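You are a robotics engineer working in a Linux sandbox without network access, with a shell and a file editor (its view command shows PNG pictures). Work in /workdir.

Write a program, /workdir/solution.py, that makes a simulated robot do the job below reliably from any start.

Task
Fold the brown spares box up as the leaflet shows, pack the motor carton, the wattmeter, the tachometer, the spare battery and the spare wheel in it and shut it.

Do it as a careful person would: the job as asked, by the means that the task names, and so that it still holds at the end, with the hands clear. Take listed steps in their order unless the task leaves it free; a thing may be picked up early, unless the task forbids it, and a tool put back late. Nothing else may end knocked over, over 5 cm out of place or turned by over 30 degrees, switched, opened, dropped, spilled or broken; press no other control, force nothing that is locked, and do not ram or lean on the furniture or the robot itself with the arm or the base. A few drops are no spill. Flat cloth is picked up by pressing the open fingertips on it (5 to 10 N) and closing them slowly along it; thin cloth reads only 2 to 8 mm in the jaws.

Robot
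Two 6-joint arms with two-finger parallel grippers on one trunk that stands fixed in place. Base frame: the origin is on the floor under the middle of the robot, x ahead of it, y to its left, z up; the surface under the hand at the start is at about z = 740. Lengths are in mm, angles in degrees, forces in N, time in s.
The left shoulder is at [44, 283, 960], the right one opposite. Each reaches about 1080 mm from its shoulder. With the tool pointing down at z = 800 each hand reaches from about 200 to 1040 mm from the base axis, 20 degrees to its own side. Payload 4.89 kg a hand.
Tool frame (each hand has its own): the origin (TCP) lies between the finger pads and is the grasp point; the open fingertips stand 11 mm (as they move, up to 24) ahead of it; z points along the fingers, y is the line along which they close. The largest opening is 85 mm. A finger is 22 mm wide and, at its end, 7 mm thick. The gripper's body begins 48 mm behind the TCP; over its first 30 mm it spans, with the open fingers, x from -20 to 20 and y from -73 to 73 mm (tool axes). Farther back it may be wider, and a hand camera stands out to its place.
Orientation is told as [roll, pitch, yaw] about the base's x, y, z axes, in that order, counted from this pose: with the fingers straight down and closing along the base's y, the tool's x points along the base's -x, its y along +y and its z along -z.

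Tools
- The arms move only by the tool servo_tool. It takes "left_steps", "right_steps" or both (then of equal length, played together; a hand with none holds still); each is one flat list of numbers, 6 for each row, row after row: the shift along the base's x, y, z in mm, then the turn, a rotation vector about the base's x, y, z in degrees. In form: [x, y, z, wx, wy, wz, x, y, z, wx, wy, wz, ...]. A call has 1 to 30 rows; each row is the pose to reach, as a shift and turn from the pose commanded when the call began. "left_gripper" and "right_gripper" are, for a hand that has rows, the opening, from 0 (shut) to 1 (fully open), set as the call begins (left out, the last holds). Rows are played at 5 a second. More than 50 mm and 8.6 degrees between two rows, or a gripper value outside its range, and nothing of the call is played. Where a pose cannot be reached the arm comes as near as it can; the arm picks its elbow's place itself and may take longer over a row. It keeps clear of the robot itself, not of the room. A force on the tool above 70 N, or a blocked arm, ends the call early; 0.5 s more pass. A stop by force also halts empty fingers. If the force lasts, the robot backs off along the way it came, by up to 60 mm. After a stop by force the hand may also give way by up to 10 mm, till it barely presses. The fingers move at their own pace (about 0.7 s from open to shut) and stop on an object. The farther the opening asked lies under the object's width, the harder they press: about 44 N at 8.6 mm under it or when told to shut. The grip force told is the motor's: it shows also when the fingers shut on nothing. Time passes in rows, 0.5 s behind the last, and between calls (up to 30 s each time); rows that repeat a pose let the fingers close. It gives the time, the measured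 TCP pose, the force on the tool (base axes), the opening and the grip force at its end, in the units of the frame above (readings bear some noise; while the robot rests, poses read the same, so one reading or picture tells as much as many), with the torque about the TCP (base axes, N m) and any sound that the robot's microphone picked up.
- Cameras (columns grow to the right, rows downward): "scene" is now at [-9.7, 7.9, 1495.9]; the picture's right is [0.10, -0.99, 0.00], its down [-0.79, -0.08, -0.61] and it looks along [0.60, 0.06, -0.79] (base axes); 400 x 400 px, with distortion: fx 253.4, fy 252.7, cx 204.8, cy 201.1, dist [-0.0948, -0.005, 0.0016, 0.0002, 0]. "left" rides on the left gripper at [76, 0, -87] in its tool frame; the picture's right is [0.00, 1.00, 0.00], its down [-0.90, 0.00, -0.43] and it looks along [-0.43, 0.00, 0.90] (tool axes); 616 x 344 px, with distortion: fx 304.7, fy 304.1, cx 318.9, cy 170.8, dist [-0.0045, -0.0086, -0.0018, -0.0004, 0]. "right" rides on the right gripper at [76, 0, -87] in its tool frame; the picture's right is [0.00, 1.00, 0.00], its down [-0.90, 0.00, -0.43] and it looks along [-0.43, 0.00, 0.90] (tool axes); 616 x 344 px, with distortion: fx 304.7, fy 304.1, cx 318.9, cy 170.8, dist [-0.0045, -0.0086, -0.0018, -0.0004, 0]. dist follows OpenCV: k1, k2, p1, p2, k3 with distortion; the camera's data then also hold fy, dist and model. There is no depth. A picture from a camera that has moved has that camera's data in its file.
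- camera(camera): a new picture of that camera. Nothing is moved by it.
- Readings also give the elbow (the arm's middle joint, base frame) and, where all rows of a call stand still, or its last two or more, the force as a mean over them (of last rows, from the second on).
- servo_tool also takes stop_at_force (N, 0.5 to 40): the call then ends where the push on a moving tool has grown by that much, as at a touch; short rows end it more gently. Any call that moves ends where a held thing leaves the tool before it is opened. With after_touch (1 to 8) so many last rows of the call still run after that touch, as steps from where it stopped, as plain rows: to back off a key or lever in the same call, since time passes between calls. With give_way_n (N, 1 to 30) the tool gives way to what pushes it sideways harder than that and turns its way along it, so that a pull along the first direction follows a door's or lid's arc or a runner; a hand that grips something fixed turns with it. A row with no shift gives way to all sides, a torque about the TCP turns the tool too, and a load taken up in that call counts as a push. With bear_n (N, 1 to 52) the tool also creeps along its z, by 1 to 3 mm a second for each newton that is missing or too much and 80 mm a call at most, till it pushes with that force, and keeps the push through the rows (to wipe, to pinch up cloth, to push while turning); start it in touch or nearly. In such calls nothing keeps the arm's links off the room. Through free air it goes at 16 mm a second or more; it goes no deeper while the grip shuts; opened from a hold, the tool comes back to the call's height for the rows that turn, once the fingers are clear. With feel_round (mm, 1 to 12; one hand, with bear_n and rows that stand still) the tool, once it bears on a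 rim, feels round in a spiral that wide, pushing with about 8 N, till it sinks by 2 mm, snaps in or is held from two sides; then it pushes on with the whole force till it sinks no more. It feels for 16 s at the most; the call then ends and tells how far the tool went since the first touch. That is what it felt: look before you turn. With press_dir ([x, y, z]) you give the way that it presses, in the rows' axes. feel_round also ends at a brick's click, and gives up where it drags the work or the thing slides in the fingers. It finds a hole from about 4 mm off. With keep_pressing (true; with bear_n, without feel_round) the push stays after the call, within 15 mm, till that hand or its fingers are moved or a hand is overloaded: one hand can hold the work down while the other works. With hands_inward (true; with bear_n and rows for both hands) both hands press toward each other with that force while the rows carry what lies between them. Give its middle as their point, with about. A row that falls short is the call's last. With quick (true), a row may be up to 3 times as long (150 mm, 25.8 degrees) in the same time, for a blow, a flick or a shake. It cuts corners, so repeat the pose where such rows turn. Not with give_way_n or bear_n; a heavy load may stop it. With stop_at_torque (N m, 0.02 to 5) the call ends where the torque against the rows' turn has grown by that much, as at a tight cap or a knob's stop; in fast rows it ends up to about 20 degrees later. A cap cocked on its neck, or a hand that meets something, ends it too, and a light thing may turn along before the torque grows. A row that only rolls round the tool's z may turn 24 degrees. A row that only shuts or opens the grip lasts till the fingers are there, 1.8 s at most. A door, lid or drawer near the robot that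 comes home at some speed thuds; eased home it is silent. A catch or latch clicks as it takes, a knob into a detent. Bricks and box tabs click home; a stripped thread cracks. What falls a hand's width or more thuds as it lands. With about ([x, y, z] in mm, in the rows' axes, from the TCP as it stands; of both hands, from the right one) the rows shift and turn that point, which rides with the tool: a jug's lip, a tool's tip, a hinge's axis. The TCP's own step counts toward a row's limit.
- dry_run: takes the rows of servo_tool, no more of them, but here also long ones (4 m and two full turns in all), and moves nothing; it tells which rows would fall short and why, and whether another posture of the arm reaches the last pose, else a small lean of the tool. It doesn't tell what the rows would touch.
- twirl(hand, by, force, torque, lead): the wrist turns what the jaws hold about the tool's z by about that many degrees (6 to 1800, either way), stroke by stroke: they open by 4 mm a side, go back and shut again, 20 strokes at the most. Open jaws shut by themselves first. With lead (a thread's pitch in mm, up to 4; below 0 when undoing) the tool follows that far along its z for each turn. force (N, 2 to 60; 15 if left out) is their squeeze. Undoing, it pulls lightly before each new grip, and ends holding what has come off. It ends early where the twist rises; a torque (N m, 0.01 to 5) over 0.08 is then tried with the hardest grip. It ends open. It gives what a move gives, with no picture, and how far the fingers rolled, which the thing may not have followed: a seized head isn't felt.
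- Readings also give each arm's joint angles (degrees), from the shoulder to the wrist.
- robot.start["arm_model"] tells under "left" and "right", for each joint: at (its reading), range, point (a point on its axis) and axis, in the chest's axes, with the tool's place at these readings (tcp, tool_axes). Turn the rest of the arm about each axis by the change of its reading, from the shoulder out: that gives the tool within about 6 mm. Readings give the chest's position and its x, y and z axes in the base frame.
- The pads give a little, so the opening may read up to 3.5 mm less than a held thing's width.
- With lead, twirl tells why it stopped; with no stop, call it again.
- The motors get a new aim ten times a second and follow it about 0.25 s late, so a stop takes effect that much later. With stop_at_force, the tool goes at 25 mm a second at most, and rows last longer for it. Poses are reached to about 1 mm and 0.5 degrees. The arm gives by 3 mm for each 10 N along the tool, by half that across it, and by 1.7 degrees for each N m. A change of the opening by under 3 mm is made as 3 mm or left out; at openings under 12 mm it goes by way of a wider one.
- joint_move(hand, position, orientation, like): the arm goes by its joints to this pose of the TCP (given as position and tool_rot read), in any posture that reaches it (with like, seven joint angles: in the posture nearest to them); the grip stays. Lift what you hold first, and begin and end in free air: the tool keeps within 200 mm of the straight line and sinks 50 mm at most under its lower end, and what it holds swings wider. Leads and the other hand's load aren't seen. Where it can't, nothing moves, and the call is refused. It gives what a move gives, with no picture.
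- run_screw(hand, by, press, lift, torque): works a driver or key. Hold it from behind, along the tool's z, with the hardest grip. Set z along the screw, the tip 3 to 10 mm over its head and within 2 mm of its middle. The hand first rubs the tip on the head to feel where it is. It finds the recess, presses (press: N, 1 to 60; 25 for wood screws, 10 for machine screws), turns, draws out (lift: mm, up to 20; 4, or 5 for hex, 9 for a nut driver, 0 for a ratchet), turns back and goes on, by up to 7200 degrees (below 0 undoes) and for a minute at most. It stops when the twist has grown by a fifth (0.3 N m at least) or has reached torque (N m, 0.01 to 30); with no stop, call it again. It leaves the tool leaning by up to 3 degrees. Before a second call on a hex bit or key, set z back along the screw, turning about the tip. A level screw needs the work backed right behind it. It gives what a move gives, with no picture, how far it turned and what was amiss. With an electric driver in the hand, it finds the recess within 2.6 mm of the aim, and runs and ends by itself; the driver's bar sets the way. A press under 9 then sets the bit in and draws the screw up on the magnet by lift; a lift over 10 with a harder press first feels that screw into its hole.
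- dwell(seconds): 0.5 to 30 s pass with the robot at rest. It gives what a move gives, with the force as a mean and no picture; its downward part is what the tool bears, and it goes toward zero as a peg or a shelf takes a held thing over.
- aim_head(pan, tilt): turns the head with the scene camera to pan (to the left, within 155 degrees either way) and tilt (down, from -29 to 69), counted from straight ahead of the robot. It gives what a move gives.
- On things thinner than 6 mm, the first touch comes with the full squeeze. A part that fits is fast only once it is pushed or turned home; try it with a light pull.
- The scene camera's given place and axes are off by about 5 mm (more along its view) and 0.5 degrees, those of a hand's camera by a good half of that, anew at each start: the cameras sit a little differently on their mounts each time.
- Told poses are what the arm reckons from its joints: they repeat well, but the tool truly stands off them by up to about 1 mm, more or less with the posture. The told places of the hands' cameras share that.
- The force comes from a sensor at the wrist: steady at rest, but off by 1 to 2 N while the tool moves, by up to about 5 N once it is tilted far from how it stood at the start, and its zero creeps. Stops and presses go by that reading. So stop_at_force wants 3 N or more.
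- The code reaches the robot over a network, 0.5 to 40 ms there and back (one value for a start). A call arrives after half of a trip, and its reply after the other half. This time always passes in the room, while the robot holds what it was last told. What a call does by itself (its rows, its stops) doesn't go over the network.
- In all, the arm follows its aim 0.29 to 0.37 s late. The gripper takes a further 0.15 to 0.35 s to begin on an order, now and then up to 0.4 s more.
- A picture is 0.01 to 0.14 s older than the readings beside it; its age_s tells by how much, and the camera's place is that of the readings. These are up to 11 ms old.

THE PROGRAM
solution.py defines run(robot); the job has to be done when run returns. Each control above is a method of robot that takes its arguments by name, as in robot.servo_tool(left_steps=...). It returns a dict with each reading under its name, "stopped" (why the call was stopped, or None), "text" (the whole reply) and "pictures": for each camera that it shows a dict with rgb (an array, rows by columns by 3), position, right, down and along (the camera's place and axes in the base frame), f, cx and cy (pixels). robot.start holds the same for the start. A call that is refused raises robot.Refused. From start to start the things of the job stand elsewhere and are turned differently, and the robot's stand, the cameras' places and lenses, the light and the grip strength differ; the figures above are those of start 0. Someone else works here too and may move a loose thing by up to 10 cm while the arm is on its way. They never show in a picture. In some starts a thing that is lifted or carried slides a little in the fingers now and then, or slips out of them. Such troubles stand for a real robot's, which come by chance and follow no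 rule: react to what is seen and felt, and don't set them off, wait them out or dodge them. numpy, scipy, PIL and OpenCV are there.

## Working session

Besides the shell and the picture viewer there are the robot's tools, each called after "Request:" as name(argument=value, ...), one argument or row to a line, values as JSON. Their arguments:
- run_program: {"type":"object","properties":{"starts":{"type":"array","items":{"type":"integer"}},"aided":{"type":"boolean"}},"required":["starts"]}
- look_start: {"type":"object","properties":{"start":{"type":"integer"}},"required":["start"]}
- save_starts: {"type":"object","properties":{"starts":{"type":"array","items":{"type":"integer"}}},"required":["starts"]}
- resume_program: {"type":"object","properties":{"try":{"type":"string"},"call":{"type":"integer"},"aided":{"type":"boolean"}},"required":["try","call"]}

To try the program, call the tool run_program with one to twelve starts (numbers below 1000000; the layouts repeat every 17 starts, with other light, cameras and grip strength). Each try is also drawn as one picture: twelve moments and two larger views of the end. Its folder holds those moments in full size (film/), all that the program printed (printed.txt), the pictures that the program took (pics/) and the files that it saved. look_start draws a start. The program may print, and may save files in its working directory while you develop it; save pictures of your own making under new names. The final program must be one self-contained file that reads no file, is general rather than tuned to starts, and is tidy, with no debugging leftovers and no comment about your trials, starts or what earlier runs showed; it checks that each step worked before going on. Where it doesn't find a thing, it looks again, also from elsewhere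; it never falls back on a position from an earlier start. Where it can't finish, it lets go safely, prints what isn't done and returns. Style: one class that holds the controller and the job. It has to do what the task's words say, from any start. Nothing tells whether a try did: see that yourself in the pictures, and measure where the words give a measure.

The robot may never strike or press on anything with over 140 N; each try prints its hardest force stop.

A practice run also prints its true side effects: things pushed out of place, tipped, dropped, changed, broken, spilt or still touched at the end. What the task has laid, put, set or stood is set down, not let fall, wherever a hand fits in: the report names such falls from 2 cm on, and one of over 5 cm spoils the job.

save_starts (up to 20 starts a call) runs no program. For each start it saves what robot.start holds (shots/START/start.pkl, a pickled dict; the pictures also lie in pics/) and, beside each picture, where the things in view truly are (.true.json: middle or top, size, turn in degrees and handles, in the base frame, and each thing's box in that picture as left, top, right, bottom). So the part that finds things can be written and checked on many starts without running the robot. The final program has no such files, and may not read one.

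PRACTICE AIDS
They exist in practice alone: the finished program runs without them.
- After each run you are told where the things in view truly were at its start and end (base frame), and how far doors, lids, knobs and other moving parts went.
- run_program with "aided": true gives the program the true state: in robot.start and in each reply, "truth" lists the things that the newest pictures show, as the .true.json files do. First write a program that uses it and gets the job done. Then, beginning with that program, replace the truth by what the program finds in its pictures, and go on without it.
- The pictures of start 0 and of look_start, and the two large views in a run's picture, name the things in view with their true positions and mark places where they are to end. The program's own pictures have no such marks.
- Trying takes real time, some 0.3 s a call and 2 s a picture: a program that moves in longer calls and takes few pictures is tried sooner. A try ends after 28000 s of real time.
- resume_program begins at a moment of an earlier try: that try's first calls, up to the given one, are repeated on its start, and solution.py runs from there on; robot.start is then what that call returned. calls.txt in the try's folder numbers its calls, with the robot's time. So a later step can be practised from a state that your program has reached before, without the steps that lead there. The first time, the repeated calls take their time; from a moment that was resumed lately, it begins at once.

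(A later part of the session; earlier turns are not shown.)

View /workdir/pics/m.png

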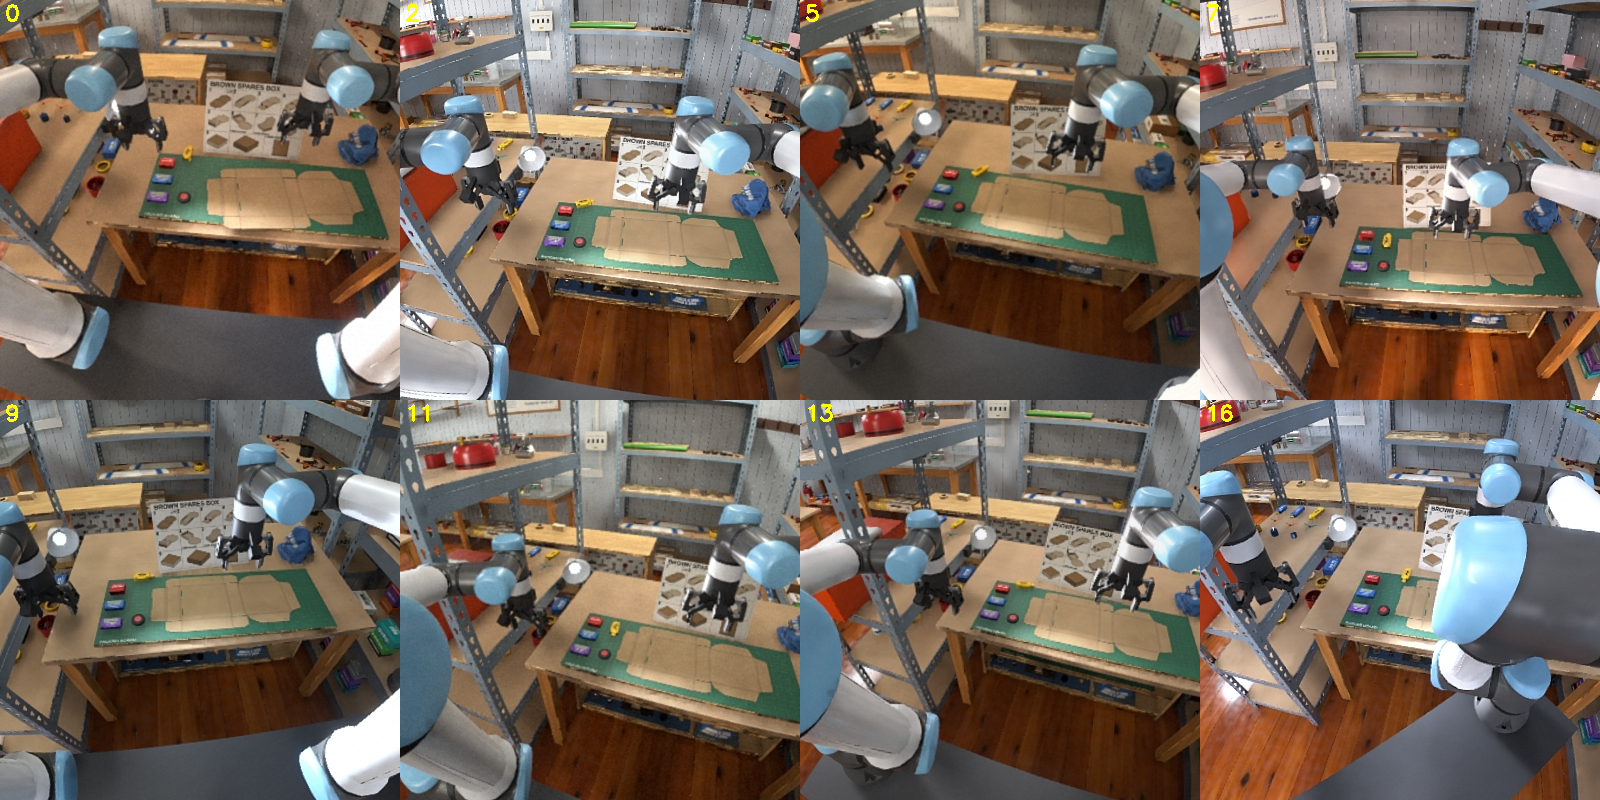

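```bash
cd /workdir && ls -la . dev runs | head -120
```

```text
.:
total 48
drwxr-xr-x  7 agent agent 4096 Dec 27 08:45 .
drwxr-xr-x 22 root  root  4096 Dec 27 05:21 ..
drwxr-xr-x  2 agent agent 4096 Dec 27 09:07 dev
drwxr-xr-x  2 agent agent 4096 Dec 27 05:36 pics
drwxr-xr-x 44 agent agent 4096 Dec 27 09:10 runs
drwxr-xr-x 19 agent agent 4096 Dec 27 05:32 shots
-rw-r--r--  1 agent agent 9739 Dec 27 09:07 solution.py
drwxr-xr-x  3 agent agent 4096 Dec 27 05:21 start0

dev:
total 108
drwxr-xr-x 2 agent agent 4096 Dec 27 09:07 .
drwxr-xr-x 7 agent agent 4096 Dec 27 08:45 ..
-rw-r--r-- 1 agent agent 4838 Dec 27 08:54 base.py
-rw-r--r-- 1 agent agent 1212 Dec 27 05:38 e1.py
-rw-r--r-- 1 agent agent  897 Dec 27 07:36 e10.py
-rw-r--r-- 1 agent agent 1077 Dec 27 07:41 e11.py
-rw-r--r-- 1 agent agent  893 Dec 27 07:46 e12.py
-rw-r--r-- 1 agent agent  579 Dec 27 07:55 e13.py
-rw-r--r-- 1 agent agent 1457 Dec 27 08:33 e14.py
-rw-r--r-- 1 agent agent 1408 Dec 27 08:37 e15.py
-rw-r--r-- 1 agent agent 2297 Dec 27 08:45 e16.py
-rw-r--r-- 1 agent agent 1998 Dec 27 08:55 e17.py
-rw-r--r-- 1 agent agent  636 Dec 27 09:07 e18.py
-rw-r--r-- 1 agent agent 1279 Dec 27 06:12 e2.py
-rw-r--r-- 1 agent agent 1656 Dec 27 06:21 e3.py
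-rw-r--r-- 1 agent agent  613 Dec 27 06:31 e4.py
-rw-r--r-- 1 agent agent 1916 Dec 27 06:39 e5.py
-rw-r--r-- 1 agent agent  985 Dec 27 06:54 e6.py
-rw-r--r-- 1 agent agent  778 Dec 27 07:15 e7.py
-rw-r--r-- 1 agent agent  980 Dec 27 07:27 e8.py
-rw-r--r-- 1 agent agent  998 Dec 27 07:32 e9.py
-rw-r--r-- 1 agent agent 4265 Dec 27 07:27 job.py
-rw-r--r-- 1 agent agent 2130 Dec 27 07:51 layout.py
-rw-r--r-- 1 agent agent 1148 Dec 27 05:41 mont.py
-rw-r--r-- 1 agent agent  905 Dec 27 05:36 util.py

runs:
total 176
drwxr-xr-x 44 agent agent 4096 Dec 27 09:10 .
drwxr-xr-x  7 agent agent 4096 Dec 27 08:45 ..
drwxr-xr-x  3 agent agent 4096 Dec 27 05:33 002_start16
drwxr-xr-x  4 agent agent 4096 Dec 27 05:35 003_start1
drwxr-xr-x  4 agent agent 4096 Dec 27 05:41 004_start1
drwxr-xr-x  4 agent agent 4096 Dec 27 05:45 005_start1
drwxr-xr-x  4 agent agent 4096 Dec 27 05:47 006_start1
drwxr-xr-x  4 agent agent 4096 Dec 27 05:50 007_start1
drwxr-xr-x  4 agent agent 4096 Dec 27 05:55 008_start1
drwxr-xr-x  4 agent agent 4096 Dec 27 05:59 009_start1
drwxr-xr-x  4 agent agent 4096 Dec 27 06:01 010_start1
drwxr-xr-x  4 agent agent 4096 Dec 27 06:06 011_start1
drwxr-xr-x  4 agent agent 4096 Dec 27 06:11 012_start1
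drwxr-xr-x  4 agent agent 4096 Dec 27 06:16 013_start1
drwxr-xr-x  4 agent agent 4096 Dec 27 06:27 014_start1
drwxr-xr-x  4 agent agent 4096 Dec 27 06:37 015_start1
drwxr-xr-x  4 agent agent 4096 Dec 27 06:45 016_start1
drwxr-xr-x  4 agent agent 4096 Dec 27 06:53 017_start1
drwxr-xr-x  4 agent agent 4096 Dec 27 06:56 018_start1
drwxr-xr-x  4 agent agent 4096 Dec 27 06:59 019_start1
drwxr-xr-x  4 agent agent 4096 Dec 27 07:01 020_start1
drwxr-xr-x  4 agent agent 4096 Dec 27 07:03 021_start1
drwxr-xr-x  4 agent agent 4096 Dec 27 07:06 022_start1
drwxr-xr-x  4 agent agent 4096 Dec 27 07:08 023_start1
drwxr-xr-x  4 agent agent 4096 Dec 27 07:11 024_start1
drwxr-xr-x  4 agent agent 4096 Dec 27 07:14 025_start1
drwxr-xr-x  4 agent agent 4096 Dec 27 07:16 026_start1
drwxr-xr-x  4 agent agent 4096 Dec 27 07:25 027_start1
drwxr-xr-x  4 agent agent 4096 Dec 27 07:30 028_start1
drwxr-xr-x  4 agent agent 4096 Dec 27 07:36 029_start1
drwxr-xr-x  4 agent agent 4096 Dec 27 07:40 030_start1
drwxr-xr-x  4 agent agent 4096 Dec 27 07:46 031_start1
drwxr-xr-x  4 agent agent 4096 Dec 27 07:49 032_start1
drwxr-xr-x  4 agent agent 4096 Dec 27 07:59 033_start1
drwxr-xr-x  4 agent agent 4096 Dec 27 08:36 034_start1
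drwxr-xr-x  4 agent agent 4096 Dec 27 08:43 035_start1
drwxr-xr-x  4 agent agent 4096 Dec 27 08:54 036_start1
drwxr-xr-x  4 agent agent 4096 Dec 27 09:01 037_start1
drwxr-xr-x  4 agent agent 4096 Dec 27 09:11 038_start0
drwxr-xr-x  4 agent agent 4096 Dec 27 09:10 038_start13
drwxr-xr-x  4 agent agent 4096 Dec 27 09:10 038_start14
drwxr-xr-x  4 agent agent 4096 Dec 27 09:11 038_start16
drwxr-xr-x  4 agent agent 4096 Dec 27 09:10 038_start4
drwxr-xr-x  4 agent agent 4096 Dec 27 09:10 038_start7
```

```bash
cd /workdir && cat dev/base.py dev/job.py dev/util.py dev/mont.py
```

```text
import time
import numpy as np
import cv2
from scipy.spatial.transform import Rotation as Rot

DOWN = np.diag([-1.0, 1.0, -1.0])
HANDS = ("left", "right")

def rot(axis, deg):
    a = np.asarray(axis, float)
    return Rot.from_rotvec(a / np.linalg.norm(a) * deg, degrees=True).as_matrix()
def rx(d): return rot([1,0,0], d)
def ry(d): return rot([0,1,0], d)
def rz(d): return rot([0,0,1], d)
def rotvec(R): return Rot.from_matrix(R).as_rotvec(degrees=True)
def V(*a): return np.array(a, float)

class Dev:
    """poses are (tip point, R) in the box frame; tip = TCP + 24 along z"""
    def __init__(s, robot):
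        s.robot = robot; s.r = robot.start; s.t0=time.time()
        s.cmd = {h: s.meas_w(h) for h in HANDS}
        s.O = V(0,0,0); s.B = np.eye(3); s.T = {}
        s.note(robot.start)
    def note(s, r):
        for t in r.get('truth', []) or []:
            s.T[t['name'].replace('brown spares box ', '').replace('brown spares box','box')] = t
    def setframe(s, x, y, yaw):
        s.O = V(x, y, 755); s.B = rz(yaw)
    def frame_truth(s):
        b = s.T['box']; s.setframe(b['centre'][0], b['centre'][1], b['yaw'] + 180)
    def meas_w(s, h):
        return (np.array(s.r[h + '_position'], float), Rot.from_euler('xyz', s.r[h + '_tool_rot'], degrees=True).as_matrix() @ DOWN)
    def tobox(s, pose):
        p, R = pose; return (s.B.T @ (p + 24 * R[:, 2] - s.O), s.B.T @ R)
    def toworld(s, pose):
        p, R = pose; R = s.B @ R; return (s.O + s.B @ np.asarray(p, float) - 24 * R[:, 2], R)
    def tip(s, h): return s.tobox(s.meas_w(h))[0]
    def aim(s, h): return s.tobox(s.cmd[h])
    def force(s, h): return s.B.T @ np.array(s.r[h + '_contact_force'])
    def sync(s, h): s.cmd[h] = s.meas_w(h)
    def move(s, left=None, right=None, step=40, turn=7, lg=None, rg=None, hold=0, **kw):
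        paths = {h: [s.aim(h)] + [(np.asarray(p, float), R) for p, R in w] for h, w in (('left', left), ('right', right)) if w is not None}
        n = max(len(w) for w in paths.values())
        for w in paths.values(): w += [w[-1]] * (n - len(w))
        out = {h: [] for h in paths}
        for i in range(1, n):
            k = 1
            for w in paths.values():
                a, b = w[i - 1], w[i]
                k = max(k, np.linalg.norm(b[0] - a[0]) / step, np.linalg.norm(rotvec(b[1] @ a[1].T)) / turn)
            k = int(np.ceil(k - 1e-6))
            for h, w in paths.items():
                a, b = w[i - 1], w[i]; rv = rotvec(b[1] @ a[1].T)
                for j in range(1, k + 1):
                    out[h].append(s.toworld((a[0] + (b[0] - a[0]) * j / k, Rot.from_rotvec(rv * j / k, degrees=True).as_matrix() @ a[1])))
        for h in out: out[h] += [out[h][-1]] * hold
        n = len(next(iter(out.values())))
        if 'press_dir' in kw: kw['press_dir'] = [float(x) for x in s.B @ np.array(kw['press_dir'], float)]
        for i in range(0, n, 30):
            args = dict(kw)
            for h in out:
                p0, R0 = s.cmd[h]
                args[h + '_steps'] = [round(float(x), 3) for p, R in out[h][i:i + 30] for x in (*(p - p0), *rotvec(R @ R0.T))]
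                g = lg if h == 'left' else rg
                if g is not None: args[h + '_gripper'] = float(g)
            s.r = s.robot.servo_tool(**args); s.note(s.r)
            for h in out: s.cmd[h] = out[h][i:i + 30][-1]
            if s.r['stopped'] or 'bear_n' in kw:
                for h in out: s.cmd[h] = (s.meas_w(h)[0], s.cmd[h][1])
            extra = [l for l in s.r['text'].split('\n') if not any(l.startswith(x) for x in ('time_s', 'left_', 'right_', 'chest', 'head', 'left joints', 'right joints','truth','stops so far','hardest press'))]
            extra = [l[:60] if l.startswith('stopped') else l for l in extra]
            if extra: print('   #', extra)
            if s.r['stopped']: break
        return s.r['stopped']
    def show(s, tag=''):
        f = lambda a: '[' + ' '.join('%.1f' % x for x in a) + ']'
        print('%s n=%s t=%.1f' % (tag, s.robot._n, s.r['time_s']), *['%s tip%s F%s o%.0f' % (h[0].upper(), f(s.tip(h)), f(s.force(h)), s.r[h + '_opening']) for h in HANDS])
    def look(s, *cams, tag=''):
        s.T = {}
        for c in cams or ('scene',):
            r = s.robot.camera(camera=c); s.note(r)
        short = lambda n: ''.join(w[0] for w in n.split()).upper()
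        b = s.T.get('box')
        print('  look', tag, 'n=%s' % s.robot._n, (b['centre'], b['yaw'], b['tilt']) if b else None, ' '.join('%s=%.0f' % (short(n), t['now']) for n, t in sorted(s.T.items()) if 'now' in t))
        return r
    def press(s, h, n=15):
        s.move(**{h: [s.aim(h)]}, hold=4, bear_n=n, keep_pressing=True, press_dir=[0, 0, -1])

def reach(w): return -57.2 + np.sqrt(57.5**2 - (w / 2 - 5.7)**2)
def at(point, R, local):
    return (np.asarray(point, float) - R @ np.asarray(local, float), R)
U, W_, Z = V(1,0,0), V(0,1,0), V(0,0,1)
def cs(d): return np.cos(np.radians(d))
def sn(d): return np.sin(np.radians(d))

class Job(Dev):
    def away(s, h, d=(0,0,25), g=None):
        p, R = s.aim(h)
        s.move(**{h: [(p + V(*d), R)], h[0] + 'g': g}, hold=1); s.sync(h)
    def transit(s, z=110, lg=None, rg=None, **goals):
        paths = {}
        for h, (p, R) in goals.items():
            p0, R0 = s.aim(h); zz = max(z, p0[2], p[2])
            paths[h] = [(V(p0[0], p0[1], max(z, p0[2])), R0), (V(p[0], p[1], max(z, p[2])), R), (V(*p), R)]
        return s.move(**paths, lg=lg, rg=rg, step=45, turn=8)
    def pin(s, h, n=28):
        s.move(**{h: [s.aim(h)]}, hold=5, bear_n=n, keep_pressing=True, press_dir=[0, 0, -1])
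    def edge_start(s, H, e, L, cam, W=60):
        """pose over the start of a lift; cam=+1 camera outward"""
        t = np.cross(Z, e); x = cam * e
        R0 = np.column_stack([x, np.cross(-Z, x), -Z])
        D = W + 7; zt = reach(W)
        A = R0.T @ (-11 * e + t * D / 2 - Z * zt); Bf = R0.T @ (-11 * e - t * D / 2 - Z * zt)
        def Rr(yaw, roll): return rz(yaw) @ rot(e, roll) @ R0
        return t, R0, A, Bf, D, Rr, at(H + e * (L + 7) + t * D / 2 + 10 * Z, Rr(4, -1.5), A)
    def lift(s, h, H, e, L, cam, W=60, push=11, top=45, rise=8.5, tuck=0):
        t, R0, A, Bf, D, Rr, start = s.edge_start(H, e, L, cam, W)
        R = Rr(4, -1.5)
        s.move(**{h: [at(H + e * (L + 5) + t * D / 2 - 6 * Z, R, A)]}, stop_at_force=3, step=2); s.show('down')
        s.move(**{h: [s.aim(h)]}, hold=10, bear_n=push, press_dir=-e); s.show('bear')
        p = s.aim(h)[0] + R @ A
        shift = (p - H) @ e - L
        print('   edge off', round(shift, 1), 'z', round(p[2], 1))
        def arc(a): return p - e * (L - L * cs(a) + tuck * min(1, a / 15)) + Z * L * sn(a)
        a1 = np.degrees(np.arcsin(rise / L)); roll = np.degrees(rise / D) - 1.5
        q = arc(a1) - 0.7 * e
        path = [at(arc(a1 * k) - 0.7 * k * e, Rr(4, (roll + 1.5) * k - 1.5), A) for k in np.linspace(0, 1, 7)[1:]]
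        path += [at(q, Rr(y, roll), A) for y in (3, 2, 1, 0, -0.5)]
        b = path[-1][0] + path[-1][1] @ Bf
        path += [at(b, Rr(y, roll), Bf) for y in (-2, -4, -6)]
        R = Rr(-6, roll)
        path += [at(b + arc(a) - arc(a1), R, Bf) for a in np.linspace(a1, min(22, top), 7)[1:]]
        s.move(**{h: path}, hold=1); s.show('22')
        if top <= 22: return R0, (A + Bf) / 2
        s.move(**{h: [at(b + arc(a) - arc(a1), R, Bf) for a in np.linspace(22, top, 7)[1:]]}); s.show('top')
        return R0, (A + Bf) / 2
    def pusher(s, H, e, L, r, a):
        if a <= 90: return H + e * (L * cs(a) + 1.5) + Z * min(L * sn(a) - 8, r)
        return H + e * (r * cs(a) + 1.5 * sn(a)) + Z * (r * sn(a) + 1.5 - 1.5 * cs(a))
    def overfold(s, h, H, e, L, R0, C, amax, a0=55, wait=3):
        r = 0.72 * L
        s.move(**{h: [at(s.pusher(H, e, L, r, a), R0, C) for a in np.linspace(a0, amax, 12)]}, hold=int(wait * 5)); s.show('over')
        s.move(**{h: [at(s.pusher(H, e, L, r, a), R0, C) for a in np.linspace(amax, 50, 6)[1:]]}); s.sync(h)
    def ear(s, h, su, sv, amax, R=DOWN, wait=2, z=22):
        H = V(su * 96, sv * 94.5, z); n = -su * U; d = sv * W_
        def pt(b, r=41):
            m = -n * cs(b) + d * sn(b)
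            return H + r * (d * cs(b) + n * sn(b)) + m * (11 * abs(m @ R[:, 0]) + 9 * abs(m @ R[:, 1]) + 1.5)
        s.transit(z=85, **{h: (pt(0) - n * 24, R), h[0] + 'g': 0})
        s.move(**{h: [(pt(b), R) for b in np.linspace(0, amax, 14)]}, step=12, hold=int(wait * 5)); s.show('ear')
        s.move(**{h: [(pt(b), R) for b in np.linspace(amax, 50, 6)[1:]]}, step=20)
    def ang(s, tag=''):
        short = lambda n: ''.join(w[0] for w in n.split()).upper()
        T = {t['name'].replace('brown spares box ', '').replace('brown spares box','box'): t for t in s.r.get('truth', [])}
        b = T.get('box')
        print('  ang', tag, (b['centre'], b['yaw'], b['tilt']) if b else None, ' '.join(('%s=%.1f' if short(n) in s.fine else '%s=%.0f') % (short(n), t['now']) for n, t in sorted(T.items()) if 'now' in t))
    fine = ('IW','WT','FW','LS','RS')
def mk(x):
    """vertical tool with its x axis along x"""
    x = np.asarray(x, float); return np.column_stack([x, np.cross(-Z, x), -Z])
import cv2, json, numpy as np
def loadpic(path):
    d=json.load(open(path.replace('.png','.json')))
    d={k:(np.array(v,float) if isinstance(v,list) else v) for k,v in d.items()}
    d['rgb']=cv2.imread(path)[:,:,::-1].copy()
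    return d
def project(pic,P):
    P=np.asarray(P,float)-pic['position']
    z=P@pic['along']; x=P@pic['right']/z; y=P@pic['down']/z
    k1,k2,p1,p2,k3=pic['dist']; r2=x*x+y*y
    s=1+k1*r2+k2*r2**2+k3*r2**3
    xd=x*s+2*p1*x*y+p2*(r2+2*x*x); yd=y*s+p1*(r2+2*y*y)+2*p2*x*y
    return np.stack([pic['cx']+pic['f']*xd,pic['cy']+pic['fy']*yd],-1)
def ortho(pic,origin,eu,ev,urange,vrange,res):
    u=np.arange(urange[0],urange[1],res); v=np.arange(vrange[0],vrange[1],res)
    U,V=np.meshgrid(u,v)
    P=np.array(origin)+U[...,None]*np.array(eu)+V[...,None]*np.array(ev)
    q=project(pic,P).astype(np.float32)
    return cv2.remap(pic['rgb'],q[...,0],q[...,1],cv2.INTER_CUBIC)
import sys,glob,cv2,numpy as np,os
# usage: mont.py run_dir cols scale item...   item: substring/glob of pic names, or index range a:b over all pics
d=sys.argv[1]; 
if not os.path.isdir(d): d=sorted(glob.glob(f'/workdir/runs/{int(d):03d}_*'))[0]
cols=int(sys.argv[2]); sc=float(sys.argv[3])
allf=sorted(f for f in glob.glob(d+'/pics/*.png') if not os.path.basename(f).startswith('000'))
fs=[]
for a in sys.argv[4:] or [':']:
    if ':' in a:
        i,j=a.split(':'); fs+=allf[int(i) if i else None:int(j) if j else None]
    else: fs+=[f for f in allf if a in os.path.basename(f)]
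ims=[]
for f in fs:
    im=cv2.imread(f)
    if im.shape[0]==400: im=cv2.resize(im[90:313],(616,344),interpolation=cv2.INTER_CUBIC)
    im=cv2.convertScaleAbs(im,alpha=1.3)
    im=cv2.resize(im,None,fx=sc,fy=sc,interpolation=cv2.INTER_CUBIC if sc>1 else cv2.INTER_AREA)
    cv2.putText(im,os.path.basename(f)[:-4],(4,14),0,0.5,(0,255,255),1); ims.append(im)
while len(ims)%cols: ims.append(np.zeros_like(ims[0]))
cv2.imwrite('/workdir/pics/m.png',np.vstack([np.hstack(ims[i:i+cols]) for i in range(0,len(ims),cols)]))
print([os.path.basename(f)[:-4] for f in allf])
```

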